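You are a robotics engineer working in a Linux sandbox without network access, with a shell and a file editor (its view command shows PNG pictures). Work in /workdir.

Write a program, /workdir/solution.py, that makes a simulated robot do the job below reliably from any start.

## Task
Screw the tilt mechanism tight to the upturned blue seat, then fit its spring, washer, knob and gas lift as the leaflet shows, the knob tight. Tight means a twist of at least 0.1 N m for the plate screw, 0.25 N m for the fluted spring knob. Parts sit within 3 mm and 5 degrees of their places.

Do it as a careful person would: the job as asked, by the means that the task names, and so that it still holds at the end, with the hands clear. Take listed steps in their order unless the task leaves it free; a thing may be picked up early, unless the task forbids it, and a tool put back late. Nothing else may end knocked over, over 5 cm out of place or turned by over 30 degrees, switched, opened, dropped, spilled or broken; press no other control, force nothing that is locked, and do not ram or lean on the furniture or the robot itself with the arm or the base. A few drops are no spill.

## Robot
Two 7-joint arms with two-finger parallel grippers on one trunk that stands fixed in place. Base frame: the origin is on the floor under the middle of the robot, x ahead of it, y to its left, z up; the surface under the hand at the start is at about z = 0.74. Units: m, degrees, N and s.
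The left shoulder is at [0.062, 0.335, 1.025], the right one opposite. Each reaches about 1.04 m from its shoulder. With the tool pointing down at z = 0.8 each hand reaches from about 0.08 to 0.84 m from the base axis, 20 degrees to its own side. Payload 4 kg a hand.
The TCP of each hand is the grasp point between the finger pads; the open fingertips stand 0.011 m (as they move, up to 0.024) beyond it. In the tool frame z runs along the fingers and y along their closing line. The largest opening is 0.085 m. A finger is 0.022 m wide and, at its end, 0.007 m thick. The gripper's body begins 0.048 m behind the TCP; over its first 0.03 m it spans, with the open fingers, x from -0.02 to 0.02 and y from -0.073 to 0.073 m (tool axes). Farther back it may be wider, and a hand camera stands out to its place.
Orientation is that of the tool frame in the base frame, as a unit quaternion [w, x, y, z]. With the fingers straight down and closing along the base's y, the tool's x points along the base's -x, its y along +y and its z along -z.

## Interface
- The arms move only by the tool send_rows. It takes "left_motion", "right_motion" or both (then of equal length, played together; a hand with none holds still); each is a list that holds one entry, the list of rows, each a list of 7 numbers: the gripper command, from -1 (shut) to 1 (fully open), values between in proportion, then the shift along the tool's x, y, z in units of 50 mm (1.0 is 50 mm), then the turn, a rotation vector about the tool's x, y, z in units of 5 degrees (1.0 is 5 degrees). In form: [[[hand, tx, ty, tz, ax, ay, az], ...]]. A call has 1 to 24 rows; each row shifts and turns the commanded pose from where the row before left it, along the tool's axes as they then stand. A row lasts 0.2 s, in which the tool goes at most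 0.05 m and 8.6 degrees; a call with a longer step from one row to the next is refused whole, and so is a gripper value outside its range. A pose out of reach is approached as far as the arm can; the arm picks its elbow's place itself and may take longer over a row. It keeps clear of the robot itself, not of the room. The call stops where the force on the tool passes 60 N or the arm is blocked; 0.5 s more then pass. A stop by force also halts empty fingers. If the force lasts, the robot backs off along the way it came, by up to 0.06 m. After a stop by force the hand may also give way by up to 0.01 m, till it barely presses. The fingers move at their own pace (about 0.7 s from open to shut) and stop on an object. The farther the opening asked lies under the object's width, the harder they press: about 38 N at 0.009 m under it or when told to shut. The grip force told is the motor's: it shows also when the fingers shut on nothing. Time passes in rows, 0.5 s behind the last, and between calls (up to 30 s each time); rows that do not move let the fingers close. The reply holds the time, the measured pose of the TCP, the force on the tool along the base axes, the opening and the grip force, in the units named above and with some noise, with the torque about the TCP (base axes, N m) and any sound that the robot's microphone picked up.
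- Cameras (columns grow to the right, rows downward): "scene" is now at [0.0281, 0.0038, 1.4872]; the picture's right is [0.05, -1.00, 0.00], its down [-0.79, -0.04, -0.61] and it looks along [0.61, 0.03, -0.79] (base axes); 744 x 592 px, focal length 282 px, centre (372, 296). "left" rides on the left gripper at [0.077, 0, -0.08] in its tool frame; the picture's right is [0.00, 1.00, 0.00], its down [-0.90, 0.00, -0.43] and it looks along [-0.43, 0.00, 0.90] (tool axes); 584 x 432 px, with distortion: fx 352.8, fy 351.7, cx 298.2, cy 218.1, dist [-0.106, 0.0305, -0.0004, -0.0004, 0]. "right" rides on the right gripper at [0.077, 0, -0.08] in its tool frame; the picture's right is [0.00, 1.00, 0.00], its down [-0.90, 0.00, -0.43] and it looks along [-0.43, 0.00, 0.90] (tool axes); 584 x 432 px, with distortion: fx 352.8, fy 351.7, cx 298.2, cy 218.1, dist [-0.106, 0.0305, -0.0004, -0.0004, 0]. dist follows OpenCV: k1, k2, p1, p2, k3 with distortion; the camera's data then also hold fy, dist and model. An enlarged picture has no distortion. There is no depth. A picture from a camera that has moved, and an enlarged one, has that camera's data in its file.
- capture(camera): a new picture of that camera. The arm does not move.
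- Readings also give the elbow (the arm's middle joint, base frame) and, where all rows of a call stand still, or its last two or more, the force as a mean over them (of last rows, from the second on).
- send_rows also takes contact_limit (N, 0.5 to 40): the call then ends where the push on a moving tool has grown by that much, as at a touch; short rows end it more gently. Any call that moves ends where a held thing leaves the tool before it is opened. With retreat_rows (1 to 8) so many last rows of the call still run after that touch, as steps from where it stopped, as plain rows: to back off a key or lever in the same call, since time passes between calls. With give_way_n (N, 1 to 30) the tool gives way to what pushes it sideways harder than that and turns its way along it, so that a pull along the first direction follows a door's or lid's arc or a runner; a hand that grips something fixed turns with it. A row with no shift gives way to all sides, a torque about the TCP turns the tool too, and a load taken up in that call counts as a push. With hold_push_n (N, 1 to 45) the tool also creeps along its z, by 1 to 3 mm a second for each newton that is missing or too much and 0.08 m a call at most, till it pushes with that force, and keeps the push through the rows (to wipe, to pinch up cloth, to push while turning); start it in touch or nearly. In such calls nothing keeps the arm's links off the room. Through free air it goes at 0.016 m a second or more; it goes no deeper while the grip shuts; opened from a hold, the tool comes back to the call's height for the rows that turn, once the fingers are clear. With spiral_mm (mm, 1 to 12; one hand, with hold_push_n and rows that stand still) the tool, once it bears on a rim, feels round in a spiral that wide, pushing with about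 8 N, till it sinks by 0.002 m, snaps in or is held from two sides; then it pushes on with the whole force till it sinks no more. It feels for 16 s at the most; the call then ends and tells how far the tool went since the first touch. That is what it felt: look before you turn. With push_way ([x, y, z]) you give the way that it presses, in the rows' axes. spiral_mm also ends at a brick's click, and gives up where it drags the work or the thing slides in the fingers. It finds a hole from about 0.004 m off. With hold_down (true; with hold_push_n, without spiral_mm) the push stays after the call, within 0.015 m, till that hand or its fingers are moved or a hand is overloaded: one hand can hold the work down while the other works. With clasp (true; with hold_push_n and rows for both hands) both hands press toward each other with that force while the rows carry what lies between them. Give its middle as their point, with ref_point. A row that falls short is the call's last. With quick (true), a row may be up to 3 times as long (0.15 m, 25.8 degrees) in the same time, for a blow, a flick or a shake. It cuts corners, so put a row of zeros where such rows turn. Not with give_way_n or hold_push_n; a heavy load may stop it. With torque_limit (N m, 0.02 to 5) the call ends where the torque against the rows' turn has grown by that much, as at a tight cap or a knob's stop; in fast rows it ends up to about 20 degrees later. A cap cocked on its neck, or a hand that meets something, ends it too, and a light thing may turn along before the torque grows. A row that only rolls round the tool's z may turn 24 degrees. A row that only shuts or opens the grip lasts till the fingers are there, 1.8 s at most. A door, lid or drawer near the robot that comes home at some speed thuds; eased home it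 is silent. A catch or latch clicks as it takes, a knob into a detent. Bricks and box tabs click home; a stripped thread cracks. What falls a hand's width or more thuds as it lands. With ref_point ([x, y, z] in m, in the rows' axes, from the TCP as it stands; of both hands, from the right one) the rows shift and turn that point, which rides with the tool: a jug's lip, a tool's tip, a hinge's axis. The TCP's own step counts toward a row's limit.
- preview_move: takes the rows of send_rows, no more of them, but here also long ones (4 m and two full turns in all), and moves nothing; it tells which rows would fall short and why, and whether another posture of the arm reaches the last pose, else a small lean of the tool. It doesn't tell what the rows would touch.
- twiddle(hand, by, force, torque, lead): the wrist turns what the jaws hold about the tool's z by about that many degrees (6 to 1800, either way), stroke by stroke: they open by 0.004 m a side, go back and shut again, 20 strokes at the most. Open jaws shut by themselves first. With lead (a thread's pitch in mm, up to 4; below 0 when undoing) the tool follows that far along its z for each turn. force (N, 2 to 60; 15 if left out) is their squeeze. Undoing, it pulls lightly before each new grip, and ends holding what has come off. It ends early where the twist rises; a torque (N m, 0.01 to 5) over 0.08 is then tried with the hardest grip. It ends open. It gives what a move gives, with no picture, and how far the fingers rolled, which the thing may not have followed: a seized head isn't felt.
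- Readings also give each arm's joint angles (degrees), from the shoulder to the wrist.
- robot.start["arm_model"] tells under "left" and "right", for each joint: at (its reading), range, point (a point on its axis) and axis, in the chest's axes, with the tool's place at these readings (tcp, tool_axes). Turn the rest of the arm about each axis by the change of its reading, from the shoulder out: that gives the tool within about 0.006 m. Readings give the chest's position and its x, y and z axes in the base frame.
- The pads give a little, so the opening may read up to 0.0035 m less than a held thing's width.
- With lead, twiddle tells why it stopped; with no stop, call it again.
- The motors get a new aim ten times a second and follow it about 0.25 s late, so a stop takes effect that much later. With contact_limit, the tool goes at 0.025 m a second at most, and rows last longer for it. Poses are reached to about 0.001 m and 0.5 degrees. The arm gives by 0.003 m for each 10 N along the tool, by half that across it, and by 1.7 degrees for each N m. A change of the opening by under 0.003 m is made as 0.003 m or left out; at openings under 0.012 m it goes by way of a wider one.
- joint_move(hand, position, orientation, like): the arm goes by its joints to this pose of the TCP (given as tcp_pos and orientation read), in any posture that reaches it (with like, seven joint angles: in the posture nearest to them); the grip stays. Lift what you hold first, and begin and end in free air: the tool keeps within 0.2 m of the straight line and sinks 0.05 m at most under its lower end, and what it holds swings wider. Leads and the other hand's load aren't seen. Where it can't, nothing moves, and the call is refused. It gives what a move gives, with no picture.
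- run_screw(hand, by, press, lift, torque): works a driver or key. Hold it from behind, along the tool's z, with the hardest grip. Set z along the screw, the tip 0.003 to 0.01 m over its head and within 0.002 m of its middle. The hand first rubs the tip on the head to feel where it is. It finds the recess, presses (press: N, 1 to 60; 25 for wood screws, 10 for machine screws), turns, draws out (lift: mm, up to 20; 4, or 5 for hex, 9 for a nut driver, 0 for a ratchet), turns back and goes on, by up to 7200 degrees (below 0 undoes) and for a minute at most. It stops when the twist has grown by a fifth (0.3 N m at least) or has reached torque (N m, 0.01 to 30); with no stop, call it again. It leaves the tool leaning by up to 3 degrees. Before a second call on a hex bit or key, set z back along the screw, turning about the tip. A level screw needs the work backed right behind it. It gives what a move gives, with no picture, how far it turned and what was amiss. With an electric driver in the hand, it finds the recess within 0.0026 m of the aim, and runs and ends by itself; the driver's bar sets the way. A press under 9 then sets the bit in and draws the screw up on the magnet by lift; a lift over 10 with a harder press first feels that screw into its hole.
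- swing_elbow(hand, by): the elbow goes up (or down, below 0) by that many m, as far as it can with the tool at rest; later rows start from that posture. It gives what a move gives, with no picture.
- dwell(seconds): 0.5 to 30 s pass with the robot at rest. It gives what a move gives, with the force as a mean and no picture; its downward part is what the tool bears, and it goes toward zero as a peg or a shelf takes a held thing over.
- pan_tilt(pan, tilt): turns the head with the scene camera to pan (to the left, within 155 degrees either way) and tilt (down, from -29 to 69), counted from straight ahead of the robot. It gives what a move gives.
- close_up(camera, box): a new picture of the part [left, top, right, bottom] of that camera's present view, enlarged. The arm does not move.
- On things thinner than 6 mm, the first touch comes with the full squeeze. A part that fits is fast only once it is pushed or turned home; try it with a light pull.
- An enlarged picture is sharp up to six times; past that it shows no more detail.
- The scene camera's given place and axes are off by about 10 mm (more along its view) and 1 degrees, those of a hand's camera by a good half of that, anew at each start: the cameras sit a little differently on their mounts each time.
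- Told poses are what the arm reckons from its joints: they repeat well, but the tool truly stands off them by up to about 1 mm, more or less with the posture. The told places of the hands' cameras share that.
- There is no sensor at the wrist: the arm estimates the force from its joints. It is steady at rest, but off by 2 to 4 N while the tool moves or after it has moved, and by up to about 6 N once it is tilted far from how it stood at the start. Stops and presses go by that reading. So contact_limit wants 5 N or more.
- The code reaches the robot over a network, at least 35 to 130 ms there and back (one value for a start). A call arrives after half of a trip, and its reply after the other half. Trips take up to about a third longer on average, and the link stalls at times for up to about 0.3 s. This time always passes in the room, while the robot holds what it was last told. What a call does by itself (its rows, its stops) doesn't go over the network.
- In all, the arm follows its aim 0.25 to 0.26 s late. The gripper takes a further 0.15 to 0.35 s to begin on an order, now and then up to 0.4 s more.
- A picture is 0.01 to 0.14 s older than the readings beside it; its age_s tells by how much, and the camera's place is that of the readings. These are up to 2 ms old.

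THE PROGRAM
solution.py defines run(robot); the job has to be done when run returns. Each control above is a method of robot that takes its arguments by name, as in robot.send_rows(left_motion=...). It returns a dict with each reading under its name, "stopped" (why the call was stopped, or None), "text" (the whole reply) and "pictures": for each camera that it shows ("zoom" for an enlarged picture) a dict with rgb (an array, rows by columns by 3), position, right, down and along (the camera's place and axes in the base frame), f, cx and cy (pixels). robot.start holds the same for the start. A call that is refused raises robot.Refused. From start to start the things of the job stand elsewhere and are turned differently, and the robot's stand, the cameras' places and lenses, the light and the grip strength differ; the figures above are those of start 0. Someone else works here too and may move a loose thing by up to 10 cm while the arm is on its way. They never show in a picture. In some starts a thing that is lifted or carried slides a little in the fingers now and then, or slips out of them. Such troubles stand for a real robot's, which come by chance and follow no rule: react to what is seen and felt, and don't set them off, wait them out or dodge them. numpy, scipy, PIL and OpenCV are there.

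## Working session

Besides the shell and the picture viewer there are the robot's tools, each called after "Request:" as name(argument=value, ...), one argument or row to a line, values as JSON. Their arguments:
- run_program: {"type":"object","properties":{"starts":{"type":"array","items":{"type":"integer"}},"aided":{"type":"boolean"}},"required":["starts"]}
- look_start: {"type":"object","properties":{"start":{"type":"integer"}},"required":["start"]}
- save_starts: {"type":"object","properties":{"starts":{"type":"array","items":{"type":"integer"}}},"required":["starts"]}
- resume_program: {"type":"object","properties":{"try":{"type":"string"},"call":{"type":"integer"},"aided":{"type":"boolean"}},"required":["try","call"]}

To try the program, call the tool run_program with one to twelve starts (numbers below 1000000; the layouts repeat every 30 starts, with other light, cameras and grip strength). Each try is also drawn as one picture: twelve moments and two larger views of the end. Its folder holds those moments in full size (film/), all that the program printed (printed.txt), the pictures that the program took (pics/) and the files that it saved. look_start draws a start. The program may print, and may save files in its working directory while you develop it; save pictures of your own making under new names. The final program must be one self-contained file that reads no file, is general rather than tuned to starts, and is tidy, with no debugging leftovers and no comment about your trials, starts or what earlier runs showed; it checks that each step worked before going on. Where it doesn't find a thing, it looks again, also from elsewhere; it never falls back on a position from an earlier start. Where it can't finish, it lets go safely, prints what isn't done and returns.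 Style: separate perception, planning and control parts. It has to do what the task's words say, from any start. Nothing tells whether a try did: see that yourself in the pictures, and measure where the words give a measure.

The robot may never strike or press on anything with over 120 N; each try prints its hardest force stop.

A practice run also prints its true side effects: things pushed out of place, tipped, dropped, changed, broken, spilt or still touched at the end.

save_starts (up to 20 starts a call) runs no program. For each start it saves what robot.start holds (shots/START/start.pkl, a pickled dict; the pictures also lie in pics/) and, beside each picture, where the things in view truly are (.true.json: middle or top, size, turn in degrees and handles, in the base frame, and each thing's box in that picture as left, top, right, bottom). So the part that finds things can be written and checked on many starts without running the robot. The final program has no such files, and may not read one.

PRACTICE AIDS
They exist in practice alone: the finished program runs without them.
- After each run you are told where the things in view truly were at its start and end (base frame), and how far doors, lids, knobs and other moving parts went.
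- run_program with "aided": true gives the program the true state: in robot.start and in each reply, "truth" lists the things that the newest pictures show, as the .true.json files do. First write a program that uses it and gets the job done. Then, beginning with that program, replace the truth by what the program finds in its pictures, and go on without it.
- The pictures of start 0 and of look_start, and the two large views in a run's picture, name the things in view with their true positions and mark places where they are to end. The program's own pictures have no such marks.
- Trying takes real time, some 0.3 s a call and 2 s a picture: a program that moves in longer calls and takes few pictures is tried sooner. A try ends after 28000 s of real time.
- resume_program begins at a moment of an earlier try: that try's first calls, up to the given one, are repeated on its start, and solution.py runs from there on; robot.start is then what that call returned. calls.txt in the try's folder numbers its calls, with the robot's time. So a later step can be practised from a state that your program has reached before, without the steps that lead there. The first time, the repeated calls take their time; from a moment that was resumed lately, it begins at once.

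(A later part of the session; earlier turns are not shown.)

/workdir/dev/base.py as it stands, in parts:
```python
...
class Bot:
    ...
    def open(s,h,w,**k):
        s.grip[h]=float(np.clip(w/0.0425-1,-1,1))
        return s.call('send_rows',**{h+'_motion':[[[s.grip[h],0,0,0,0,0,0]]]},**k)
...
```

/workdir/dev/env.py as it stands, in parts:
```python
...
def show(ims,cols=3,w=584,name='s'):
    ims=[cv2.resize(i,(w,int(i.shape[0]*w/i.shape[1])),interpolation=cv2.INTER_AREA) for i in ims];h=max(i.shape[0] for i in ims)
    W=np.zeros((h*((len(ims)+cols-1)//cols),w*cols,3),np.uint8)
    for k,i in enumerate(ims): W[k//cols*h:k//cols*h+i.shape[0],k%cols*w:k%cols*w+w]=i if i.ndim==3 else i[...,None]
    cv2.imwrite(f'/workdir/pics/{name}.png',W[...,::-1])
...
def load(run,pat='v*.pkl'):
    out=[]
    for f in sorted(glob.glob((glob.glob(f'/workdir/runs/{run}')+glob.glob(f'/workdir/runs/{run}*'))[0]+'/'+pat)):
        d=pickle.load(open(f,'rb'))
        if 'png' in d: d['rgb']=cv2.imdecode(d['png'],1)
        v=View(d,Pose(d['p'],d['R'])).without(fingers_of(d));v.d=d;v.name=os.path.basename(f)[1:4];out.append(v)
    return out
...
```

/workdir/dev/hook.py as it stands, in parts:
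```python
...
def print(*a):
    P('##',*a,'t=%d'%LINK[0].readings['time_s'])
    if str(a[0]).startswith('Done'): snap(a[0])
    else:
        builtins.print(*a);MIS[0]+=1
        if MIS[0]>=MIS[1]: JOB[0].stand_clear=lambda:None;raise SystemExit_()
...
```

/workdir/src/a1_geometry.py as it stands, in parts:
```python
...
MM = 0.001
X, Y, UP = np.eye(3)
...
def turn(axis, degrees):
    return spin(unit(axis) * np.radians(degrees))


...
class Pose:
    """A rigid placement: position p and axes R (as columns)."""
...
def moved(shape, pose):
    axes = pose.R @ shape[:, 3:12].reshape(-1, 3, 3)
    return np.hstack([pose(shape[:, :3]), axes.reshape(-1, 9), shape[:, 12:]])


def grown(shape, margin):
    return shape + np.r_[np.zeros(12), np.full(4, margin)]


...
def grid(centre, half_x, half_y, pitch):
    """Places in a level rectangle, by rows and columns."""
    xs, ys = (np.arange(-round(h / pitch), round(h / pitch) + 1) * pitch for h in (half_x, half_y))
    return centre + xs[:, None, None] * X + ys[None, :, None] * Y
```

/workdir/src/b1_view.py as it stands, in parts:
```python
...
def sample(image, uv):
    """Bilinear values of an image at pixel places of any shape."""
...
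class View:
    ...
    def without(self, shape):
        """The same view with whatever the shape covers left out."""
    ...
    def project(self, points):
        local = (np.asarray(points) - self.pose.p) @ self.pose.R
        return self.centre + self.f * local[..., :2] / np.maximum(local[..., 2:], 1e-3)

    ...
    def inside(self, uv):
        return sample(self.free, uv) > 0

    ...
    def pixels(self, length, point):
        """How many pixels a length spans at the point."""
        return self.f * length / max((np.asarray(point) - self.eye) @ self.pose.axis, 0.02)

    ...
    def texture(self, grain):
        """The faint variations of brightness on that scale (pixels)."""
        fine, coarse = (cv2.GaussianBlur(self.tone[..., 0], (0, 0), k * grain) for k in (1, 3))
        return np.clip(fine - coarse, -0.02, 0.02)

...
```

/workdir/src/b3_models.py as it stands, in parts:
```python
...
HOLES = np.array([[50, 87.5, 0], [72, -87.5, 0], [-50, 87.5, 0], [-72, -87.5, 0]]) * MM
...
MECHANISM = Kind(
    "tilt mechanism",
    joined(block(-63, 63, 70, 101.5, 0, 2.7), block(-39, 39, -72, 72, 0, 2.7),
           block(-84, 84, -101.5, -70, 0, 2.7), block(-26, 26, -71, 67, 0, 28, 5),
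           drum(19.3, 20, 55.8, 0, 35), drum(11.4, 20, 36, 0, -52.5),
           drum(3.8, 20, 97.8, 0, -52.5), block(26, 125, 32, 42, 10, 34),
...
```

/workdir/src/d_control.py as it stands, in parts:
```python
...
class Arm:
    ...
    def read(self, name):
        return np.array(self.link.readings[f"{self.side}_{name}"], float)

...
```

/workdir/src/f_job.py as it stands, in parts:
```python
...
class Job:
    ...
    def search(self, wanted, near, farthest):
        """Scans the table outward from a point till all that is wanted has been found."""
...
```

```bash
cd /workdir && cat src/f_job.py
```

```text
# ======================================================================================
# The job
# ======================================================================================

BOARD_TOP, SEAT_TOP = TABLE + 0.009, TABLE + 0.055
LOOSE_PARTS = {SCREW: 4, SPRING: 1, WASHER: 1, KNOB: 1}
# For each kind, the least score by colour worth a closer look, and the least evidence of edges.
CONVINCING = {SCREW: (0.3, 0.26), SPRING: (0.3, 0.45), WASHER: (0.2, 0.55), KNOB: (0.4, 0.45)}
# Heights in the mechanism's frame at which the feet of the parts come to rest on the stud.
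ON_STUD = {SPRING: 0.028, WASHER: 0.0695, KNOB: 0.0835}
SCREW_LOOSE, SCREW_TIGHT, KNOB_TIGHT, LIFT_HOME = -0.012, -0.017, 0.076, 0.028


class Job:
    """The steps of the leaflet, each of which checks its own result."""

    def __init__(self, robot):
        self.link, self.world = Link(robot), World()
        self.workers = {side: Worker(Arm(self.link, side, robot.start["arm_model"][side]), self.world)
                        for side in ("left", "right")}
        self.reaches = {side: worker.reach for side, worker in self.workers.items()}
        self.seat = self.mechanism = self.board = self.driver = self.lift = None
        self.screws, self.last_seen = {}, {}

    def use(self, side):
        """That arm's worker, with the other arm out of the way."""
        for other, worker in self.workers.items():
            if other != side:
                worker.park()
        return self.workers[side]

    def nearest(self, point):
        def effort(worker):
            return norm(point - worker.arm.kinematics.shoulder) + 0.1 * worker.parked
        return self.use(min(self.workers.values(), key=effort).arm.side)

    def insist(self, step, *arguments, times=5):
        """Does a step, and does it again after each mishap."""
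        for left in reversed(range(times)):
            try:
                return step(*arguments)
            except Failure as failure:
                print(f"Mishap: {failure}.")
                for worker in self.workers.values():
                    worker.recover()
                if not left:
                    raise

    # ---- Getting to know the table ----

    def get_ready(self):
        for worker in self.workers.values():
            calibrated = worker.arm.calibrate()
            worker.arm.jaws(WIDEST)
            worker.park()
            if not (calibrated or worker.arm.calibrate()):
                raise Failure(f"the {worker.arm.side} camera does not show the fingers")

    def look_round(self):
        view = self.link.overview(np.array(lattice((0.42, 0.95), (-0.6, 0.68), (TABLE, 1.0))))
        self.world.things.clear()

        def spot(kind, centre, half_y, yaws=(0,)):
            places = grid(centre, 0.24, half_y, 0.006)
            pose, score = likely_poses([view], kind, places, [turn(UP, yaw) for yaw in yaws])[0]
            if score < 0.35:
                raise Failure(f"the {kind.name} is not to be seen")
            return self.world.add(kind, pose)

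        self.seat = spot(SEAT, np.array([0.68, 0.05, SEAT_TOP]), 0.4)
        left, right = (level(self.seat.pose.p + side * 0.4 * Y, BOARD_TOP) for side in (1, -1))
        self.mechanism = spot(MECHANISM, left, 0.24, range(-30, 31, 10))
        self.lift = spot(GAS_LIFT, left, 0.24)
        self.board = spot(PARTS_BOARD, right, 0.24, (-8, 0, 8))
        self.driver = spot(DRIVER, right - 0.003 * UP, 0.24)

    def locate(self, side, thing, distance, yaw, outline=None, **options):
        """Finds one of the large things from above or in front, and again if it was far off."""
        kind, worker = thing.kind, self.use(side)
        for half in (0.07, 0.07, 0.13, 0.07):
            views = worker.survey(thing.middle, distance, [(0.05, 0.02), (-0.05, 0.02)], [()],
                                  subject=thing, **options)
            pose, merit = find_level(views, kind, thing.pose, half, yaw, outline)
            if merit > 0.42:
                shift, thing.pose = norm(pose.p - thing.pose.p), pose
                if shift < 0.05:
                    thing.sure = True
                    return
            else:
                distance += 0.04
        raise Failure(f"the {kind.name} was not found")

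    def locate_standing(self, side, thing):
        holder = 0.066 if thing.kind is DRIVER else 0.042
        self.locate(side, thing, 0.28, 10 * (thing.kind is DRIVER), above(thing.kind, holder),
                    pitches=(40, 30, 20))

    def map_table(self):
        rough = self.seat.pose.p
        self.locate("left", self.seat, 0.35, 10)
        for thing in self.world.things[1:]:
            thing.pose = thing.pose.shifted(self.seat.pose.p - rough)
        self.locate_standing("left", self.lift)
        self.locate("left", self.mechanism, 0.33, 20)
        self.locate_standing("right", self.driver)
        self.locate("right", self.board, 0.3, 15)
        for thing in (self.seat, self.lift, self.mechanism, self.driver):
            self.world.surround(thing)

    # ---- The small parts ----

    def loose(self, kind):
        return [thing for thing in self.world.all(kind) if not thing.fitted]

    def examine(self, kind, point, slack=0.008):
        """Looks closely for a small thing near a point and notes it in the world."""
        size = kind.radius + slack
        spread = 0.04 + kind.radius
        for share in (1.0, 0.6, 0.3):
            try:
                views = self.nearest(point).survey(
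                    point, 0.13 + 2.5 * kind.radius, share * spread * np.array([[1, -0.2], [0, 1], [-1, -0.2]]),
                    [(point, size + 0.01)])
                break
            except Failure:
                continue
        else:
            return
        holes = self.board.pose(RACK_HOLES) if kind is SCREW else ()
        pose, merit = find_round(views, kind, point, [slack, slack, 0.012], self.world.ground, holes)
        known = [norm(pose(kind.middle) - thing.middle) for thing in self.world.all(kind)]
        if merit > CONVINCING[kind][1] and min(known, default=1.0) > 0.005:
            self.world.add(kind, pose).sure = True

    def search(self, wanted, near, farthest):
        """Scans the table outward from a point till all that is wanted has been found."""
        stands = grid(near, 0.42, 1.1, 0.14).reshape(-1, 3)
        local = self.seat.pose.inverse()(stands)
        stands = stands[(np.abs(local[:, 0] + 0.04) < 0.2) & (np.abs(local[:, 1] + 0.05) < 0.6)]
        tried = {kind: [] for kind in wanted}
        for stand in sorted(stands[norm(stands - near) < farthest], key=lambda s: norm(s - near)):
            if all(len(self.loose(kind)) >= count for kind, count in wanted.items()):
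                return
            stand[2] = min(self.world.ground(stand), SEAT_TOP)
            tiles = [(stand + [x, y, 0], 0.056) for x, y, _ in lattice((-0.045, 0.045), (-0.06, 0.06), [0])]
            try:
                views = self.nearest(stand).survey(stand + 0.02 * UP, 0.23, [(0, 0.015)], tiles)
            except Failure:
                continue
            views = [view.without(self.world.screens()) for view in views]
            places = grid(stand, 0.09, 0.12, 0.003)
            places[..., 2] = self.world.ground(places)
            for kind in sorted(wanted, key=lambda kind: -kind.radius):
                for point in self.sightings(views, kind, places):
                    others = joined(*(t.shape for t in self.world.things if t.kind in LOOSE_PARTS))
                    if (len(self.loose(kind)) < wanted[kind] and distance(others, point) > 0.004
                            and all(norm(point - other) > 0.008 for other in tried[kind])):
                        tried[kind].append(point)
                        self.examine(kind, point)

    @staticmethod
    def sightings(views, kind, places):
        lowered = places - (kind is SCREW) * 0.007 * UP
        found = likely_poses(views, kind, lowered, [np.eye(3)], 3 * LOOSE_PARTS[kind])
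        return [pose(kind.middle) for pose, score in found if score > CONVINCING[kind][0]]

    def at_hand(self, kind):
        """The loose things of a kind, looked for anew where they may have moved."""
        for thing in self.loose(kind):
            if not thing.sure:
                self.world.things.remove(thing)
                self.last_seen[kind], before = thing.middle, self.loose(kind)
                self.examine(kind, level(thing.middle, self.world.ground(thing.middle) + kind.width / 2))
                if self.loose(kind) == before:
                    self.search({kind: len(before) + 1}, self.last_seen[kind], 0.22)
                for found in self.loose(kind)[len(before):]:
                    found.failed, found.moves = thing.failed, thing.moves
        if not self.loose(kind):
            self.search({kind: 1}, self.last_seen.get(kind, self.board.pose.p), 1.2)
        if not self.loose(kind):
            raise Failure(f"no {kind.name} was found")
        return self.loose(kind)

    def pick(self, plan):
        """Takes a small thing as planned, after a last look whether it is still there."""
        worker, thing = self.use(plan.side), plan.thing
        worker.spread(max(plan.grip.opening, 0.04))
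        worker.travel(plan.take.shifted(0.035 * UP), [plan.take])
        view = worker.arm.look(thing.middle, thing.kind.radius + 0.015)
        pose, merit = find_near([view], thing.kind.outline, thing.pose, [3, 3, 0.5], 0.8)
        if None not in thing.failed and (merit < 0.2 or norm(pose.p - thing.pose.p) > 3.5 * MM):
            thing.sure = False
            thing.failed.append(None)
            raise Failure(f"the {thing.kind.name} is not where it was")
        worker.take(thing, plan.grip, plan.take)
        worker.arm.shift(0.02 * UP, pace=0.25)
        return worker

    def fetch(self, kind, goal, rise):
        """Has one of the arms hold a thing ready for the goal; returns its worker and its plan."""
        for _ in range(8):
            plan, final = plan_fitting(self.reaches, self.world, self.at_hand(kind), goal, rise)
            worker = self.pick(plan)
            if final:
                return worker, plan
            worker.set_down(plan.leave)
            plan.thing.failed.clear()
            plan.thing.moves += 1
        raise Failure(f"the {kind.name} does not come to lie well")

    def fit_into(self, worker, tool, mouth, radius, find, depth, enough):
        """Brings the load's foot into, or over, something of the mechanism whose mouth is given."""
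        tool = self.mechanism.pose.inverse() @ tool
        for hops in (worker.HOPS[:1], worker.HOPS[:7], worker.HOPS[:7], worker.HOPS):
            self.track()
            self.use(worker.arm.side)
            mechanism = self.mechanism.pose
            hover = (mechanism @ tool).shifted((mouth[2] + 0.014 - (tool @ worker.held).p[2]) * UP)
            views = worker.glimpse(mechanism(mouth), radius, hover, [mechanism @ tool])
            pose, merit = find(views, mechanism)
            if merit > 0.3:
                self.note_shift(pose.p - mechanism.p)
            elif len(hops) == 1:
                self.mechanism.sure = False
                continue
            target = (pose if merit > 0.3 else mechanism)(mouth)
            worker.check_load()
            goal = worker.tool_for(target - enough * UP)
            if room(worker.obstacles, laden_cloud(worker.grip.width), goal) < -2 * MM:
                raise Failure(f"the {worker.load.kind.name} has turned in the fingers")
            worker.travel(worker.tool_for(target + 0.012 * UP), [goal])
            if worker.insert(target, depth, enough, hops):
                return
        raise Failure(f"the {worker.load.kind.name} does not go in")

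    # ---- The mechanism ----

    def over_holes(self, thing):
        """Views from straight over the two near holes of the seat or the mechanism."""
        worker = self.use("left")
        return [view.without(joined(*(grown(screw.shape, 4 * MM) for screw in self.screws.values())))
                for hole in thing.pose(HOLES[2:])
                for view in worker.survey(hole, 0.17, [(0, 0)], [(hole, 0.03)], (-25, -35, -15), thing)]

    def measure(self, thing, *outlines):
        """Measures the seat or the mechanism closely; returns the views."""
        views = self.over_holes(thing)
        pose, merit = find_flat(views, thing.pose, *outlines)
        thing.sure = merit > 0.4
        if not thing.sure:
            raise Failure(f"the {thing.kind.name} is not where it was")
        thing.pose = pose
        return views

    def note_shift(self, offset):
        """Takes note that some part of the work was seen off its place."""
        if norm(offset[:2]) > 2.2 * MM:
            self.world.shift_work(Pose(level(offset, 0)))
            self.mechanism.sure = False

    def track(self):
        """Measures the work anew if it may have slid."""
        mechanism = self.mechanism
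        if not mechanism.sure:
            pose, merit = find_flat(self.over_holes(mechanism), mechanism.pose, plate_edges)
            if merit < 0.35:
                views = self.workers["left"].survey(mechanism.middle, 0.33, [(0.05, 0.02), (-0.05, 0.02)],
                                                    [()], subject=mechanism)
                pose, merit = find_level(views, MECHANISM, mechanism.pose, 0.11, 15, by_colour=False)
            if merit < 0.35:
                raise Failure("the seat is not where it was")
            self.world.shift_work(pose @ mechanism.pose.inverse())
            mechanism.sure = True

    def mount_mechanism(self):
        worker, mechanism, seat = self.use("left"), self.mechanism, self.seat
        if not mechanism.sure:
            mechanism.pose.p[2] = max(BOARD_TOP, height_at(seat.shape, mechanism.pose.p))
            self.locate("left", mechanism, 0.33, 40)
        if not seat.fitted:
            self.measure(seat, insert_edges)
        for tolerance in (0.6, 0.6, 0.7, 0.8, 0.9, 1.0):
            views = self.measure(mechanism, plate_edges, all_hole_edges)
            if norm((mechanism.pose(HOLES) - seat.pose(HOLES))[:, :2]).max() < tolerance * MM:
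                mechanism.fitted = True
                return
            grip = min(MECHANISM_GRIPS, key=lambda g: g.cost + worker.reach.strain(seat.pose @ g.tool))
            take, leave = mechanism.pose @ grip.tool, seat.pose @ grip.tool
            worker.travel(take.shifted(0.09 * UP), [take, leave.shifted(0.03 * UP), leave])
            pose, merit = find_near([worker.arm.look()], MECHANISM.outline, mechanism.pose, [4, 4, 0], 1.2)
            if merit < 0.3:
                mechanism.sure = False
                raise Failure("the tilt mechanism is not where it was")
            worker.take(mechanism, grip, take)
            worker.held = worker.arm.pose.inverse() @ mechanism.pose
            seat.fitted = True
            worker.arm.shift(0.012 * UP, pace=0.15, within=5 * MM)
            worker.set_down(seat.pose @ worker.held.inverse())
            mechanism.pose = Pose(level(mechanism.pose.p, SEAT_TOP), turn(UP, mechanism.pose.yaw))
        raise Failure("the mechanism's holes do not meet the seat's")

    # ---- The screws ----

    def screw_height(self, views, index):
        """How high the tip of the screw in a hole is, in the mechanism's frame; None if unseen."""
        foot = Pose(self.mechanism.pose(HOLES[index] + SCREW_LOOSE * UP))
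        pose, merit = find_near(views, head_edges, foot, [8, 8, 9], 0.9)
        if merit < 0.45:
            return None
        self.note_shift(pose.p - foot.p)
        self.screws[index].pose = pose
        return pose.p[2] - self.mechanism.pose.p[2]

    def place_screw(self, index):
        self.track()
        hole = HOLES[index]
        worker, plan = self.fetch(SCREW, Pose(self.mechanism.pose(hole - 0.004 * UP)), 0.022)
        self.fit_into(worker, plan.leave, hole + PLATE_THICKNESS * UP, 0.005,
                      functools.partial(find_hole, hole=hole), 0.0085, 0.0055)
        worker.release()
        head, self.screws[index] = self.mechanism.pose(hole + 0.012 * UP), plan.thing
        views = self.nearest(head).survey(head, 0.15, [(0.035, 0), (-0.035, 0)], [(head, 0.025)],
                                          subject=plan.thing)
        height = self.screw_height(views, index)
        if height is None or height > SCREW_LOOSE + 0.008:
            del self.screws[index]
            raise Failure("the screw does not stand in its hole")
        plan.thing.fitted = True

    def take_standing(self, side, thing, grip, turns):
        """Takes the driver or the gas lift from the side and draws it out of its holder."""
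        worker = self.use(side)
        self.locate_standing(side, thing)
        poses = [thing.pose @ Pose(R=turn(UP, a)) for a in turns]
        tool = plan_turn(worker.reach, self.world.obstacles(thing), grip, thing.pose, 0.08, poses)
        worker.spread(grip.opening)
        before = tool.shifted(-0.07 * unit(level(tool.axis, 0)))
        worker.travel(before, [tool, tool.shifted(0.1 * UP)])
        outline = above(thing.kind, 0.066)
        pose, merit = find_near([worker.arm.look()], outline, thing.pose, [5, 5, 0.5], 1.5)
        if merit < 0.3:
            raise Failure(f"the {thing.kind.name} is not where it was")
        worker.take(thing, grip, tool.shifted(pose.p - thing.pose.p))
        worker.arm.shift(0.08 * UP, pace=0.25, within=5 * MM)
        return worker

    def drive_screw(self, index):
        clicked = False
        for hop in [0 * UP] * 3 + Worker.HOPS[1:7]:
            self.track()
            worker = self.use("right")
            if not worker.holding:
                self.take_standing("right", self.driver, DRIVER_GRIP, [0])
            head = self.screws[index].pose(SCREW.length * UP)
            tool = plan_turn(worker.reach, worker.obstacles, DRIVER_GRIP, Pose(head), 0.03)
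            views = worker.glimpse(head, 0.008, tool.shifted(0.016 * UP), [tool])
            height = self.screw_height(views, index)
            if height is None:
                self.mechanism.sure = False
            elif clicked and height < SCREW_TIGHT + 1.8 * MM:
                return
            else:
                worker.check_load()
                clicked = worker.drive(self.screws[index].pose(SCREW.length * UP) + 0.7 * hop)
        raise Failure("the driver does not tighten the screw")

    def return_driver(self):
        worker = self.workers["right"]
        if worker.holding:
            worker.travel(worker.source.shifted(0.085 * UP), [worker.source])
            worker.check_load()
            home = (worker.source @ DRIVER_GRIP.tool.inverse()).p
            if not worker.insert(home + 0.064 * UP, 0.067, 0.055, worker.HOPS):
                raise Failure("the driver does not go back into its block")
            worker.release()

    def fasten_mechanism(self):
        for index in (3, 0, 1, 2):
            self.insist(self.place_screw, index, times=8)
        for index in (0, 3, 1, 2):
            self.insist(self.drive_screw, index, times=3)
        self.insist(self.return_driver, times=2)

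    # ---- Spring, washer, knob and gas lift ----

    def proud(self, thing, foot):
        """By how much a part on the mechanism is seen to stand higher than it should."""
        kind, goal = thing.kind, Pose(self.mechanism.pose(foot))
        middle = goal(kind.middle)
        views = self.nearest(middle).survey(middle, 0.15 + 1.5 * kind.radius, [(0.05, 0), (-0.05, 0)],
                                            [(middle, kind.radius + 0.02)], (15, 30, 0, 40, -15), thing)
        pose, merit = find_near(views, kind.outline, goal, [7, 7, 12], 1.2)
        thing.pose, thing.sure = pose if merit > 0.3 else goal, True
        return thing.pose.p[2] - goal.p[2]

    def put_on_stud(self, kind):
        self.track()
        foot = level(STUD_TOP, ON_STUD[kind])
        depth = STUD_TOP[2] - foot[2]
        worker, plan = self.fetch(kind, Pose(self.mechanism.pose(foot)), depth + 0.014)
        self.fit_into(worker, plan.leave, STUD_TOP, 0.004, find_stud, depth + 0.004, depth - 0.005)
        worker.release()
        if self.proud(plan.thing, foot) > 0.004:
            raise Failure(f"the {kind.name} has not gone down the stud")
        plan.thing.fitted = True

    def tighten_knob(self):
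        self.track()
        knob = self.world.all(KNOB)[0]
        for _ in range(4):
            side, grip, stroke = plan_stroke(self.reaches, self.world.obstacles(knob), knob.pose.p)
            travel = knob.pose.p[2] - self.mechanism.pose.p[2] - KNOB_TIGHT
            firm = self.use(side).wind(grip, stroke, max(travel, 0))
            if self.proud(knob, level(STUD_TOP, KNOB_TIGHT)) < 2.5 * MM and firm:
                return
        raise Failure("the knob does not come tight")

    def fit_lift(self):
        self.track()
        worker = self.take_standing("left", self.lift, LIFT_GRIP, range(-45, 46, 15))
        foot = level(SOCKET_TOP, LIFT_HOME)
        tool = plan_turn(worker.reach, worker.obstacles, LIFT_GRIP, Pose(self.mechanism.pose(foot)), 0.05)
        self.fit_into(worker, tool, SOCKET_TOP, 0.016, find_socket, 0.033, 0.022)
        worker.arm.press(25, 2)
        worker.release()
        if self.proud(self.lift, foot) > 0.004:
            raise Failure("the gas lift has not gone home")
        self.lift.fitted = True

    def steps(self):
        insist = self.insist
        return [
            ("finding the parts", lambda: [insist(step, times=3) for step in (
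                self.get_ready, self.look_round, self.map_table)]),
            ("putting the mechanism on the seat", lambda: insist(self.mount_mechanism)),
            ("finding the small parts", lambda: insist(self.search, LOOSE_PARTS, self.board.pose.p, 0.3)),
            ("screwing the mechanism tight", self.fasten_mechanism),
            ("fitting the spring", lambda: insist(self.put_on_stud, SPRING)),
            ("fitting the washer", lambda: insist(self.put_on_stud, WASHER)),
            ("fitting the knob", lambda: insist(self.put_on_stud, KNOB)),
            ("tightening the knob", lambda: insist(self.tighten_knob, times=3)),
            ("fitting the gas lift", lambda: insist(self.fit_lift))]

    def stand_clear(self):
        for worker in self.workers.values():
            for action in (worker.recover, worker.park):
                try:
                    action()
                except Failure as failure:
                    print(f"While drawing back: {failure}.")


def run(robot):
    job = Job(robot)
    steps = job.steps()
    try:
        while steps:
            steps[0][1]()
            print(f"Done: {steps.pop(0)[0]}.")
    except Failure as failure:
        print(f"Gave up: {failure}. Not done: {'; '.join(name for name, _ in steps)}.")
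    finally:
        job.stand_clear()
```

```bash
cd /workdir && cat dev/hook.py; echo ------; cat dev/d4.py; echo ------; cat dev/d3.py; echo -----; cat dev/d1.py; echo ----; cat dev/sub.py; ls dev; ls
```

```text
# ---------------- dev hook ----------------
import pickle,time,traceback,sys,os,builtins
np.set_printoptions(precision=4,suppress=True,linewidth=200);cv2.setNumThreads(1)
TRACE=open('trace.txt','w');OUT=open('out.txt','w');NV=[0];LINK=[None];JOB=[None];TR={}
def P(*a): builtins.print('%d'%getattr(LINK[0],'n',0),*a,file=OUT,flush=True)
def print(*a):
    P('##',*a,'t=%d'%LINK[0].readings['time_s'])
    if str(a[0]).startswith('Done'): snap(a[0])
    else:
        builtins.print(*a);MIS[0]+=1
        if MIS[0]>=MIS[1]: JOB[0].stand_clear=lambda:None;raise SystemExit_()
class SystemExit_(Exception): pass
MIS=[0,7]
def mm(v): return '['+' '.join('%.1f'%x for x in np.ravel(v)*1000)+']'
def extra(o):
    return [l[:160] for l in o['text'].split('\n') if l.strip() and not l.startswith(('time_s','left_','right_','chest','head pan','left joints','right joints'))]
_call=Link.call
def call(s,control,**k):
    LINK[0]=s;s.n=getattr(s,'n',0)+1
    try: o=_call(s,control,**k)
    except Failure as e: P('  refused',str(e)[:200]);raise
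    if 'left_tcp_pos' in o:
        h=k.get('hand') or ('left' if 'left_motion' in k else 'right')
        builtins.print(s.n,'%.1f'%o['time_s'],control,h[0],len(k.get(h+'_motion',[[]])[0]),{a:b for a,b in k.items() if not a.endswith('motion') and a not in('like','orientation','position','hand','push_way')} or '',mm(o[h+'_tcp_pos']),'F',o[h+'_contact_force'],'T',o[h+'_wrist_torque'],'op',mm(o[h+'_opening']),str(o['stopped'] or '')[:40],file=TRACE,flush=True)
    if o.get('truth'):
        s.truth=o['truth']
    if control=='preview_move':
        if 'would fall short' in str(o): P('  preview',str(o['text'])[:150].replace('\n',' '))
    elif control not in('close_up','capture'):
        e=[x for x in extra(o) if 'heard' in x or 'stop' not in x.lower()[:12]]
        if control=='joint_move': P('  joint_move',k['hand'])
        if (o['stopped'] and not 'contact_limit' in k) or any('heard' in x for x in e) or (o['stopped'] and 'left the' in o['stopped']): P('  ',control,str(o['stopped'])[:150],[x for x in e if 'heard' in x])
    return o
Link.call=call
NAMES={'seat':'blue task seat','tilt mechanism':'small tilt mechanism','parts board':'knob board','electric driver':'electric cross screwdriver','gas lift':'short gas lift','screw':'plate screw','spring':'tilt spring','washer':'spring washer','knob':'fluted spring knob'}
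def true(name): return [t for t in getattr(LINK[0],'truth',None) or [] if t['name']==NAMES.get(name,name)]
def vs(kind,pose):
    c=pose(kind.middle+(0.04*X if kind is MECHANISM else 0));T=true(kind.name)
    if not T: return 'no truth'
    t=min(T,key=lambda t:norm(c-t['centre']));return 'err %s tilt %.0f/%s'%(mm(c-t['centre']),pose.tilt,t.get('tilt'))
def keep(view,tag,**k):
    NV[0]+=1;s=LINK[0];view.name=NV[0]
    pickle.dump(dict(png=cv2.imencode('.png',view.rgb.astype(np.uint8))[1],f=view.f,cx=view.centre[0]+.5,cy=view.centre[1]+.5,p=view.pose.p,R=view.pose.R,tag=tag,n=s.n,truth=getattr(s,'truth',None),
      readings={a:b for a,b in s.readings.items() if a not in('pictures','truth','text','arm_model')},**k),open(f'v{NV[0]:03d}.pkl','wb'))
    return view
_look=Arm.look
def look(s,point=None,half=0.05):
    f=sys._getframe(1)
    while f.f_code.co_name in('_shoot','<listcomp>','survey','wrapped'): f=f.f_back
    return keep(_look(s,point,half),s.side[0]+' '+f.f_code.co_name,mount=(s.mount.p,s.mount.R),point=point)
Arm.look=look
def spy(owner,name,after=None,before=None):
    f=owner[name] if isinstance(owner,dict) else getattr(owner,name)
    def wrapped(*a,**k):
        if before: before(*a,**k)
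        r=f(*a,**k)
        if after: after(r,*a,**k)
        return r
    if isinstance(owner,dict): owner[name]=wrapped
    else: setattr(owner,name,wrapped)
G=globals();FITS=[]
def vn(views): return 'v%d-%d'%(views[0].name,views[-1].name)
def fit(views,outline,pose,guess=None):
    for v in views: FITS.append((v.name,placed(outline(pose.inverse()(v.eye)),pose)[:,:3].astype(np.float32),guess and (guess.p,guess.R),(pose.p,pose.R)))
    pickle.dump(FITS,open('fits.pkl','wb'))
def pitch_of(t): return round(np.degrees(np.arcsin(-t.R[2,0])))
spy(G,'find_mount',lambda r,*a:P('mount',mm(r[0].p-MOUNT.p),'%.2f'%r[1]))
spy(G,'find_level',lambda r,V,k,g,h,y,o=None,**kw:(fit(V,o or k.outline,r[0],g),P('level',k.name,vn(V),mm(r[0].p),'%.1f'%r[0].yaw,'q %.2f'%r[1],vs(k,r[0]))))
spy(G,'find_round',lambda r,V,k,m,*a:(fit(V,k.outline,r[0],Pose(m)),P('round',k.name,vn(V),mm(r[0](k.middle)),'from',mm(m-r[0](k.middle)),'q %.2f'%r[1],vs(k,r[0]))))
spy(G,'find_near',lambda r,V,o,p,*a:P(' near: no views') if not V else (fit(V,o,r[0],p),P(' near',sys._getframe(2).f_code.co_name,vn(V),mm(r[0].p-p.p),'q %.2f'%r[1])))
spy(G,'find_held',lambda r,v,k,p,pv:(fit([v],k.outline,r[0],p),P(' held',k.name,vn([v]),'foot',mm(r[0].p-p.p),'turn %.1f'%angle(r[0].axis,p.axis),'q %.2f'%r[1],vs(k,r[0]))))
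spy(G,'plan_fitting',lambda r,*a:P('plan',r[0].side,r[0].thing.kind.name,mm(r[0].thing.middle),'final' if r[1] else 'rest','cost %.1f'%r[0].cost,pitch_of(r[0].take),pitch_of(r[0].leave),'w',mm(r[0].grip.width)))
spy(Worker,'take',lambda r,s,t,g,tool:P(' took',t.kind.name,'op',mm(s.arm.opening),'off',mm(s.arm.pose.p-tool.p),'F',s.arm.force))
spy(Worker,'lower',lambda r,s,z,*a:P('  lower to',mm(z),'foot',mm(s.foot),'F',s.arm.force))
spy(Worker,'insert',lambda r,s,m,d,e,h,*a:P('  insert',r,'taps',TAPS.pop('n',0),TAPS.pop('z',''),'foot-mouth',mm(s.foot-m)),lambda s,m,*a:TAPS.update(n=0,z='',m=m,w=s))
TAPS={}
spy(Arm,'feel',lambda r,s,o,l=6,v=0:TAPS.update(n=TAPS['n']+1,z=TAPS['z']+' %.1f'%((TAPS['w'].foot-TAPS['m'])[2]*1000)) if 'n' in TAPS and v==0.004 else 0)
spy(Job,'measure',lambda r,s,t,*o:P('measure',t.kind.name,'v%d'%NV[0],mm(t.pose.p),'%.2f'%t.pose.yaw,vs(t.kind,t.pose)))
spy(Job,'screw_height',lambda r,s,V,i:P('screw',i,r and mm(r)))
spy(G,'find_flat',lambda r,V,g,o,f=None:(fit(V,o,r[0],g),P(' flat',vn(V),mm(r[0].p-g.p),'%.2f'%(r[0].yaw-g.yaw),'q %.2f'%r[1])))
spy(Job,'proud',lambda r,s,t,f:P('inspect',t.kind.name,mm(r),vs(t.kind,t.pose)))
spy(Worker,'drive',lambda r,s,h:P('  drive',r,'seat',[(t['centre'],t['yaw']) for t in true('seat')]))
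spy(Worker,'wind',lambda r,s,*a:P('  wind',r))
spy(Job,'__init__',lambda r,s,robot:(JOB.__setitem__(0,s),LINK.__setitem__(0,s.link)))
def snap(tag):
    j=JOB[0];K={k.name:k for k in G.values() if isinstance(k,Kind)};I=j.world.things.index
    pickle.dump(dict(n=j.link.n,things=[(t.kind.name,t.pose.p,t.pose.R,t.sure,t.fitted,t.moves) for t in j.world.things],fixtures=j.world.fixtures,screws={i:I(t) for i,t in j.screws.items()},
        arms={s:(w.arm.mount.p,w.arm.mount.R,w.parked,w.arm.asked) for s,w in j.workers.items()},left=LEFT[0]),open('snap%d.pkl'%j.link.n,'wb'))
LEFT=[None];RESUME=None
_steps=Job.steps
def steps(j):
    S=_steps(j)
    if RESUME:
        d=pickle.load(open(RESUME[0],'rb'));K={k.name:k for k in G.values() if isinstance(k,Kind)}
        for n,p,R,a,b,c in d['things']: t=j.world.add(K[n],Pose(p,R));t.sure,t.fitted,t.moves=a,b or (n=='tilt mechanism' and RESUME[1]>1),c
        j.seat,j.mechanism,j.lift,j.board,j.driver=j.world.things[:5];j.world.fixtures=d['fixtures'];j.screws={i:j.world.things[k] for i,k in d['screws'].items()}
        for s,(p,R,pk,ask) in d['arms'].items(): w=j.workers[s];w.arm.mount=Pose(p,R);w.parked=pk;w.arm.asked=ask
        S=S[RESUME[1]:];j.link.n=d['n']
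    return S[:STOP[0]]
STOP=[None];Job.steps=steps
_run=run
def run(robot):
    try: _run(robot)
    except SystemExit_: pass
    except Exception: P(traceback.format_exc());raise
------
exec(open('/workdir/dev/d1.py').read())
cv2.setNumThreads(1)
def held_cases(pattern,name):
    out=[]
    for dd in sorted(glob.glob('/workdir/runs/'+pattern)):
        run=os.path.basename(dd);txt=open(dd+'/out.txt').read();F={f[0]:f for f in pickle.load(open(dd+'/fits.pkl','rb'))};first=False
        for l in txt.split('\n'):
            if ' took ' in l: first=True
            m=re.match(r'\d+  held %s v(\d+)'%name,l)
            if m and first: out.append((run,int(m[1]),Pose(*F[int(m[1])][2]),Pose(*F[int(m[1])][3])));first=False
    return out
def new_held(view, kind, pose, pivot,k=4):
    cell = min(0.8 * kind.spacing, 1.5 * MM)
    step = np.degrees(2 * cell / kind.length)
    poses = [pose.turned(turn(pose.R[:, 1], a * step) @ turn(pose.R[:, 0], b * step), pose(pivot))
             for a in range(-5, 6) for b in (range(-2, 3) if kind is SCREW else [0])]
    offsets = np.arange(-6, 7)[:, None] * cell * unit(np.cross(pose.R[:, 1], pose(pivot) - view.eye))
    others = distinct(try_poses([view], kind.outline, poses, offsets, cell), 4, 0.9 * step)
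    results = []
    for fitted, doubt in [(pose, 0.0)] + [(other, 0.06+0.004*angle(other.axis,pose.axis)) for other in others]:
        for reaches in ([1.5, 1.0], [0.6, 0.4]):
            fitted = fit_pose([view], kind.outline, fitted, np.array([0.7, 0.3, 0.7, 1, 1.5, 0])/k,
                              cell / MM * np.array(reaches), fitted @ Pose(pivot))
        results.append((fitted, evidence([view], kind.outline, fitted, 0.2 * cell)[0] - doubt))
    return max(results, key=lambda result: result[1])
if __name__=='__main__':
  for run,n,g,old in held_cases('033*','screw'):
    v=load(run,'v%03d.pkl'%n)[0];T=v.d['tool'];pitch=np.degrees(np.arcsin(-T.R[2,0]))
    if pitch<-20: continue
    t=min([t for t in v.d['truth'] if t['name']=='plate screw'],key=lambda t:norm(g(SCREW.middle)-t['centre']))
    h=unit(level(-T.R[:,0]*np.sign(1),0));B=np.array([h,np.cross(UP,h),UP])
    s='%s %3d p%3.0f true tilt %2d'%(run[9:],n,pitch,t['tilt'])
    new,q=new_held(v,SCREW,g,0.0216*UP)
    for nm,p in(('prior',g),('old',old),('new',new)): s+=' | %s %s %2.0f'%(nm,np.array2string(B@(p(SCREW.middle)-t['centre'])*1e3,formatter={'float':lambda x:'%4.1f'%x}),p.tilt)
    print(s,'q %.2f'%q)
------
exec(open('/workdir/dev/d1.py').read())
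cv2.setNumThreads(1)
def thread(views,pose,rates=(0.93,1.0,1.07)):
    z=np.arange(2,19,0.125)*MM;out=[]
    for view in views:
        eye=pose.inverse()(view.eye)
        pts=np.array([2.7*MM*heading(bearing(eye)+a) for a in (-40,-20,0,20,40)])[:,None]+z[:,None]*UP
        seen=view.shows(pose(pts))&~hidden(SCREW.shape[2:],pts.reshape(-1,3),eye).reshape(pts.shape[:2])
        L=sample(view.tone[...,0],view.project(pose(pts)))
        L=(L-ndimage.gaussian_filter1d(L,6,axis=1))*seen
        F=np.abs(np.fft.rfft(L*np.hanning(len(z)),1024,axis=1))**2;f=np.fft.rfftfreq(1024,0.125)
        P=F.mean(0);band=(f>0.85)&(f<1.15)
        out.append((np.sqrt(P[band].max())/len(z)*4,P[band].sum()/(P.sum()+1e-9),f[band][P[band].argmax()]))
    return np.array(out)
def fill(views,pose):
    pts=np.array([z*MM*UP for z in np.arange(2,23,2)]);o=[]
    for v in views:
        m=v.feature('metal',pose.p);uv=v.project(pose(pts));o.append(sample(m,uv)[v.inside(uv)])
    o=np.concatenate(o);return o.mean() if len(o) else 0
if __name__=='__main__':
  R=pickle.load(open('/workdir/dev/screws.pkl','rb'));rows=[]
  for c,p,Rm,q,t,pt in R:
    pose=Pose(p,Rm);e=norm(pose(SCREW.middle)-t['centre']) if t else 9
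    V=views_of(c);T=thread(V,pose);w=world_of(c[0],0)
    rows.append((e<0.004,q,'%s %3d e%5.1f tilt %3.0f q %.2f amp %.3f share %.2f f %.2f fill %.2f sunk %.1f'%(c[0][9:],c[2],e*1e3,pose.tilt,q,np.median(T[:,0]),np.median(T[:,1]),np.median(T[:,2]),fill(V,pose),1e3*sunk(SCREW,pose,w.ground))))
  for g,q,s in sorted(rows):
    if g or q>0.2: print('T' if g else 'F',s)
-----
# builds the set of examined screw triples
exec(open('/workdir/dev/env.py').read())
import re
from multiprocessing import Pool
K={k.name:k for k in list(globals().values()) if isinstance(k,Kind)}
def world_of(run,n):
    fs=sorted(glob.glob(f'/workdir/runs/{run}/snap*.pkl'),key=lambda f:int(re.findall(r'snap(\d+)',f)[0]))
    if not fs: return None
    d=pickle.load(open(fs[min(1,len(fs)-1)],'rb'));w=World()
    for nm,p,R,a,b,c in d['things'][:5]: w.add(K[nm],Pose(p,R))
    w.fixtures=d['fixtures'];return w
def cases(pattern,kind='screw'):
    out=[]
    for dd in sorted(glob.glob('/workdir/runs/'+pattern)):
        run=os.path.basename(dd)
        if not os.path.exists(dd+'/out.txt'): continue
        for m in re.finditer(r'^(\d+) round %s v(\d+)-(\d+)'%kind,open(dd+'/out.txt').read(),re.M):
            out.append((run,int(m[1]),int(m[2]),int(m[3])))
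    return out
def views_of(c): return [load(c[0],'v%03d.pkl'%i)[0] for i in range(c[2],c[3]+1)]
----
def sub(f,a,b,n=1):
    f='/workdir/'+f
    s=open(f).read(); assert s.count(a)>=1,(f,a); open(f,'w').write(s.replace(a,b) if n==0 else s.replace(a,b,n))
def between(f,a,b,new):
    f='/workdir/'+f;s=open(f).read();i=s.index(a);j=s.index(b,i) if b else len(s);open(f,'w').write(s[:i]+new+s[j:])
ba.py
base.py
cache_0.pkl
cache_13.pkl
cache_19.pkl
cache_20.pkl
cache_23.pkl
cache_25.pkl
cache_28.pkl
cache_3.pkl
cache_7.pkl
cache_9.pkl
cal.pkl
cal.py
cal2.py
cal3.py
cal4.py
cal5.py
ctl0.py
d1.py
d2.py
d3.py
d4.py
dry.py
dry_stubs.py
dryall.sh
e1.py
e10.py
e2.py
e3.py
e4.py
e5.py
e6.py
e7.py
e8.py
e9.py
env.py
fits.py
g1.py
g2.py
g3.py
g4.py
g5.py
hook.py
k2.py
kin.py
lay_0.pkl
lay_1.pkl
lay_10.pkl
lay_11.pkl
lay_12.pkl
lay_13.pkl
lay_15.pkl
lay_16.pkl
lay_17.pkl
lay_18.pkl
lay_19.pkl
lay_2.pkl
lay_20.pkl
lay_21.pkl
lay_22.pkl
lay_23.pkl
lay_24.pkl
lay_25.pkl
lay_26.pkl
lay_27.pkl
lay_28.pkl
lay_29.pkl
lay_3.pkl
lay_4.pkl
lay_5.pkl
lay_6.pkl
lay_7.pkl
lay_8.pkl
lay_9.pkl
m1.py
o.sh
p0.py
p1.py
p2.py
p3.py
p4.py
p5.py
p6.py
p7.py
q0.py
q1.py
q2.py
res.sh
s22.py
screws.pkl
sheet.py
snap.py
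sub.py
t1.py
views010.pkl
world.py
x1.py
x2.py
__pycache__
build.sh
dev
old
pics
runs
shots
solution.py
src
start0
tab.py
```

```bash
cd /workdir && cat dev/env.py | head -40; ls runs | tail -12; grep -E "measure|flat" runs/033_start28/out.txt | head -20; grep -E "measure" runs/033_start{0,9}/out.txt | head -12
```

```text
import pickle,sys,glob,json,os,time
for _f in sorted(glob.glob('/workdir/src/[a-c]*.py')): exec(compile(open(_f).read(),_f,'exec'))
np.set_printoptions(precision=4,suppress=True,linewidth=170)
def toolpose(o,h,z=None):
    w,x,y,zz=o[h+'_orientation']; T=Pose(o[h+'_tcp_pos'],Rotation.from_quat([x,y,zz,w]).as_matrix())
    if z is not None: T=Pose(T.p,camera_pose(z).R@MOUNT.R.T)
    return T
def draw(view,outline=None,col=(255,0,0),im=None,gamma=0.6,r=1):
    if im is None: im=np.ascontiguousarray((255*(view.rgb/255.)**gamma).astype(np.uint8))
    if outline is not None:
        for u,v in view.project(np.atleast_2d(outline)[:,:3]):
            if abs(u)<5000 and abs(v)<5000: cv2.circle(im,(int(round(u*8)),int(round(v*8))),8*r,col,-1,cv2.LINE_AA,3)
    return im
def show(ims,cols=3,w=584,name='s'):
    ims=[cv2.resize(i,(w,int(i.shape[0]*w/i.shape[1])),interpolation=cv2.INTER_AREA) for i in ims];h=max(i.shape[0] for i in ims)
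    W=np.zeros((h*((len(ims)+cols-1)//cols),w*cols,3),np.uint8)
    for k,i in enumerate(ims): W[k//cols*h:k//cols*h+i.shape[0],k%cols*w:k%cols*w+w]=i if i.ndim==3 else i[...,None]
    cv2.imwrite(f'/workdir/pics/{name}.png',W[...,::-1])
def label(im,t): cv2.putText(im,str(t),(4,16),0,0.55,(255,255,0),2); return im
def load(run,pat='v*.pkl'):
    out=[]
    for f in sorted(glob.glob((glob.glob(f'/workdir/runs/{run}')+glob.glob(f'/workdir/runs/{run}*'))[0]+'/'+pat)):
        d=pickle.load(open(f,'rb'))
        if 'png' in d: d['rgb']=cv2.imdecode(d['png'],1)
        v=View(d,Pose(d['p'],d['R'])).without(fingers_of(d));v.d=d;v.name=os.path.basename(f)[1:4];out.append(v)
    return out
def sheet(V,cols=4,w=480,gamma=0.7): show([label(draw(v,gamma=gamma),v.name+' '+v.d['tag']) for v in V],cols,w)

def fingers_of(d):
    if d.get('mount') is None: return ()
    T=Pose(d['p'],d['R'])@Pose(*d['mount']).inverse();r=d['readings']
    side=min(('left','right'),key=lambda h:norm(T.p-r[h+'_tcp_pos']))
    d['tool']=T;d['side']=side;d['opening']=r[side+'_opening']
    return moved(joined(*finger_shapes(r[side+'_opening'])),T)
def truth_of(run): return pickle.load(open(f'/workdir/runs/{run}/truth.pkl','rb'))
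029_start22
030_start22
031_start22
032_start22
033_start0
033_start13
033_start20
033_start22
033_start25
033_start28
033_start3
033_start9
72  flat v11-12 [0.1 0.3 0.0] 0.00 q 0.82
72 measure seat v12 [647.9 103.8 795.0] 0.07 err [-0.1 -1.2 0.4] tilt 0/0
79  flat v13-14 [0.1 0.0 0.0] 0.07 q 0.79
79 measure tilt mechanism v14 [567.8 437.8 749.0] 0.15 err [-0.2 -0.1 -0.1] tilt 0/0
114  flat v16-17 [0.9 -0.5 0.0] -0.31 q 0.73
114 measure tilt mechanism v17 [648.4 103.5 795.0] 0.00 err [0.4 -0.5 -0.1] tilt 0/0
145  flat v19-20 [0.5 -0.2 0.0] 0.03 q 0.70
145 measure tilt mechanism v20 [648.8 103.6 795.0] -0.03 err [0.8 -0.4 -0.1] tilt 0/0
178  flat v22-23 [-0.2 0.3 0.0] 0.23 q 0.74
178 measure tilt mechanism v23 [647.9 103.9 795.0] 0.70 err [-0.1 -0.6 -0.1] tilt 0/0
210  flat v25-26 [-0.3 -7.4 0.0] -0.35 q 0.68
210 measure tilt mechanism v26 [648.2 96.5 795.0] -0.21 err [0.2 0.3 -0.1] tilt 0/0
243  flat v28-29 [-0.6 -0.1 0.0] -0.10 q 0.68
243 measure tilt mechanism v29 [647.7 104.1 795.0] 0.18 err [-0.3 -0.7 -0.1] tilt 0/0
runs/033_start0/out.txt:78 measure seat v12 [646.8 -39.0 795.0] -0.16 err [-1.2 -2.0 0.4] tilt 0/0
runs/033_start0/out.txt:85 measure tilt mechanism v14 [567.7 294.9 749.0] -0.14 err [-0.3 -1.2 -0.1] tilt 0/0
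runs/033_start0/out.txt:121 measure tilt mechanism v17 [646.8 -38.6 795.0] -0.57 err [-1.2 -1.0 -0.1] tilt 0/0
runs/033_start0/out.txt:151 measure tilt mechanism v20 [646.9 -39.5 795.0] -0.06 err [-1.1 -1.5 -0.1] tilt 0/0
runs/033_start9/out.txt:74 measure seat v12 [682.7 139.1 795.0] -0.03 err [-0.3 -0.9 0.4] tilt 0/0
runs/033_start9/out.txt:80 measure tilt mechanism v14 [603.0 473.0 749.0] 0.09 err [-0.0 0.1 -0.1] tilt 0/0
runs/033_start9/out.txt:113 measure tilt mechanism v17 [683.8 139.4 795.0] -0.32 err [-0.2 0.2 -0.1] tilt 0/0
runs/033_start9/out.txt:144 measure tilt mechanism v20 [682.1 139.8 795.0] 0.37 err [-0.9 1.0 -0.1] tilt 0/0
runs/033_start9/out.txt:177 measure tilt mechanism v23 [682.7 137.7 795.0] -0.51 err [-0.3 -0.7 -0.1] tilt 0/0
runs/033_start9/out.txt:208 measure tilt mechanism v26 [681.2 138.6 795.0] -0.05 err [-0.8 -0.4 -0.1] tilt 0/0
runs/033_start9/out.txt:241 measure tilt mechanism v29 [682.2 140.0 795.0] -0.12 err [-0.8 -0.1 -0.1] tilt 0/0
runs/033_start9/out.txt:280 measure tilt mechanism v34 [682.4 139.8 794.7] 0.80 err [-0.6 0.4 -0.4] tilt 0/0
```

```bash
cd /workdir && cat > dev/w1.py <<'E'
exec(open('/workdir/dev/d1.py').read())
cv2.setNumThreads(1)
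def weave(view,points,grain):
    uv=view.project(points)
    return sample(view.texture(view.pixels(grain,points.mean((0,1)))),uv)*view.inside(uv)
ims=[]
for run in ('033_start28','033_start0','033_start9','033_start13'):
    txt=open(f'/workdir/runs/{run}/out.txt').read()
    m=re.search(r'measure seat v(\d+) \[(.*?)\] (\S+)',txt);s=int(m[1]);seat=Pose(np.array(m[2].split(),float)*MM,turn(UP,float(m[3])))
    S=[load(run,'v%03d.pkl'%i)[0] for i in (s-1,s)]
    t0=[t for t in S[0].d['truth'] if 'seat' in t['name']]
    for m in list(re.finditer(r'measure tilt mechanism v(\d+) \[(.*?)\] (\S+)',txt))[1:]:
        n=int(m[1]);mech=Pose(np.array(m[2].split(),float)*MM,turn(UP,float(m[3])))
        o=run[9:]+' v%d'%n
        for k in (0,1):
            v=load(run,'v%03d.pkl'%(n-1+k))[0].without(grown(moved(MECHANISM.shape,mech),2*MM))
            pts=grid(seat(HOLES[2+k]),0.045,0.045,0.2*MM)
            a=weave(S[k],pts,0.3*MM);b=weave(v,pts,0.3*MM)
            F=lambda x:np.fft.rfft2(x,(640,640));C=lambda a,b:np.fft.fftshift(np.fft.irfft2(np.conj(F(a))*F(b)))[320-100:320+101,320-100:320+101]
            c=C(a,b)/np.sqrt(np.maximum(C(a*a,1.*(b!=0))*C(1.*(a!=0),b*b),1e-9))
            i,j=np.unravel_index(c.argmax(),c.shape);c2=c.copy();c2[max(i-4,0):i+5,max(j-4,0):j+5]=0
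            o+=' | %5.1f %5.1f %.2f next %.2f'%((i-100)*.2,(j-100)*.2,c.max(),c2.max())
            if len(ims)<6 and k==0 and n in(17,26) : ims+=[np.uint8(np.clip(128+a*5000,0,255)),np.uint8(np.clip(128+b*5000,0,255)),np.uint8(np.clip(c*255,0,255))]
        t=[t for t in v.d['truth'] if 'seat' in t['name']]
        print(o,t and t0 and (np.array(t[0]['centre'])-t0[0]['centre'])*1e3)
show(ims,3,400)
E
python3 dev/w1.py
```

```text
28 v17 |   0.4   0.0 0.87 next 0.42 |   0.0  -0.2 0.86 next 0.50 [0. 0. 0.]
28 v20 |   0.0   0.0 0.87 next 0.42 |   0.0  -0.2 0.87 next 0.50 [0. 0. 0.]
28 v23 |   0.2  -0.2 0.87 next 0.42 |   0.0  -0.2 0.85 next 0.50 [0. 0. 0.]
28 v26 |   0.0   6.0 0.89 next 0.42 |   0.0   6.0 0.79 next 0.48 [0. 6. 0.]
28 v29 |   0.2   6.2 0.85 next 0.41 |  -0.2   6.0 0.83 next 0.49 [0. 6. 0.]
0 v17 |  -0.2   0.4 0.82 next 0.42 |   0.2   0.0 0.81 next 0.48 [0. 0. 0.]
0 v20 |  -0.2   0.2 0.82 next 0.41 |   0.0  -0.2 0.82 next 0.49 [0. 0. 0.]
9 v17 |   0.0   0.0 0.73 next 0.36 |   0.0   0.0 0.75 next 0.44 [0. 0. 0.]
9 v20 |  -0.4  -0.2 0.72 next 0.36 |   0.2   0.0 0.75 next 0.44 [0. 0. 0.]
9 v23 |  -0.2  -0.2 0.71 next 0.36 |   0.0   0.0 0.75 next 0.46 [0. 0. 0.]
9 v26 |  -0.4  -0.4 0.71 next 0.36 |   0.0   0.0 0.74 next 0.45 [0. 0. 0.]
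9 v29 |   0.0  -0.4 0.73 next 0.34 |   0.2   0.0 0.75 next 0.45 [0. 0. 0.]
9 v34 |  -0.2   0.0 0.73 next 0.37 |   0.0   0.4 0.74 next 0.44 [0. 0. 0.]
9 v37 |   0.0  -0.2 0.72 next 0.35 |   0.0  -0.2 0.75 next 0.46 [0. 0. 0.]
9 v40 |  -0.2  -0.4 0.73 next 0.36 |   0.0   0.2 0.76 next 0.45 [0. 0. 0.]
9 v43 |  -0.2  -0.2 0.70 next 0.35 |   0.0   0.2 0.75 next 0.45 [0. 0. 0.]
9 v46 |  -0.2   0.0 0.73 next 0.36 |  -0.2  -0.2 0.75 next 0.45 [0. 0. 0.]
13 v17 |  -0.2   0.2 0.85 next 0.42 |   0.0  -0.2 0.85 next 0.50 [0. 0. 0.]
13 v20 |  -0.2  -0.2 0.85 next 0.42 |  -0.2   0.0 0.85 next 0.52 [0. 0. 0.]
13 v23 |   0.2  -0.2 0.85 next 0.42 |  -0.2  -0.4 0.83 next 0.50 [0. 0. 0.]
13 v26 |   0.0   0.0 0.84 next 0.42 |  -0.2   0.0 0.84 next 0.50 [0. 0. 0.]
13 v29 |   0.0   0.0 0.85 next 0.41 |   0.0  -0.4 0.83 next 0.50 [0. 0. 0.]
13 v34 |  -0.4   0.0 0.85 next 0.41 |  -0.4  -0.2 0.84 next 0.50 [0. 0. 0.]
```

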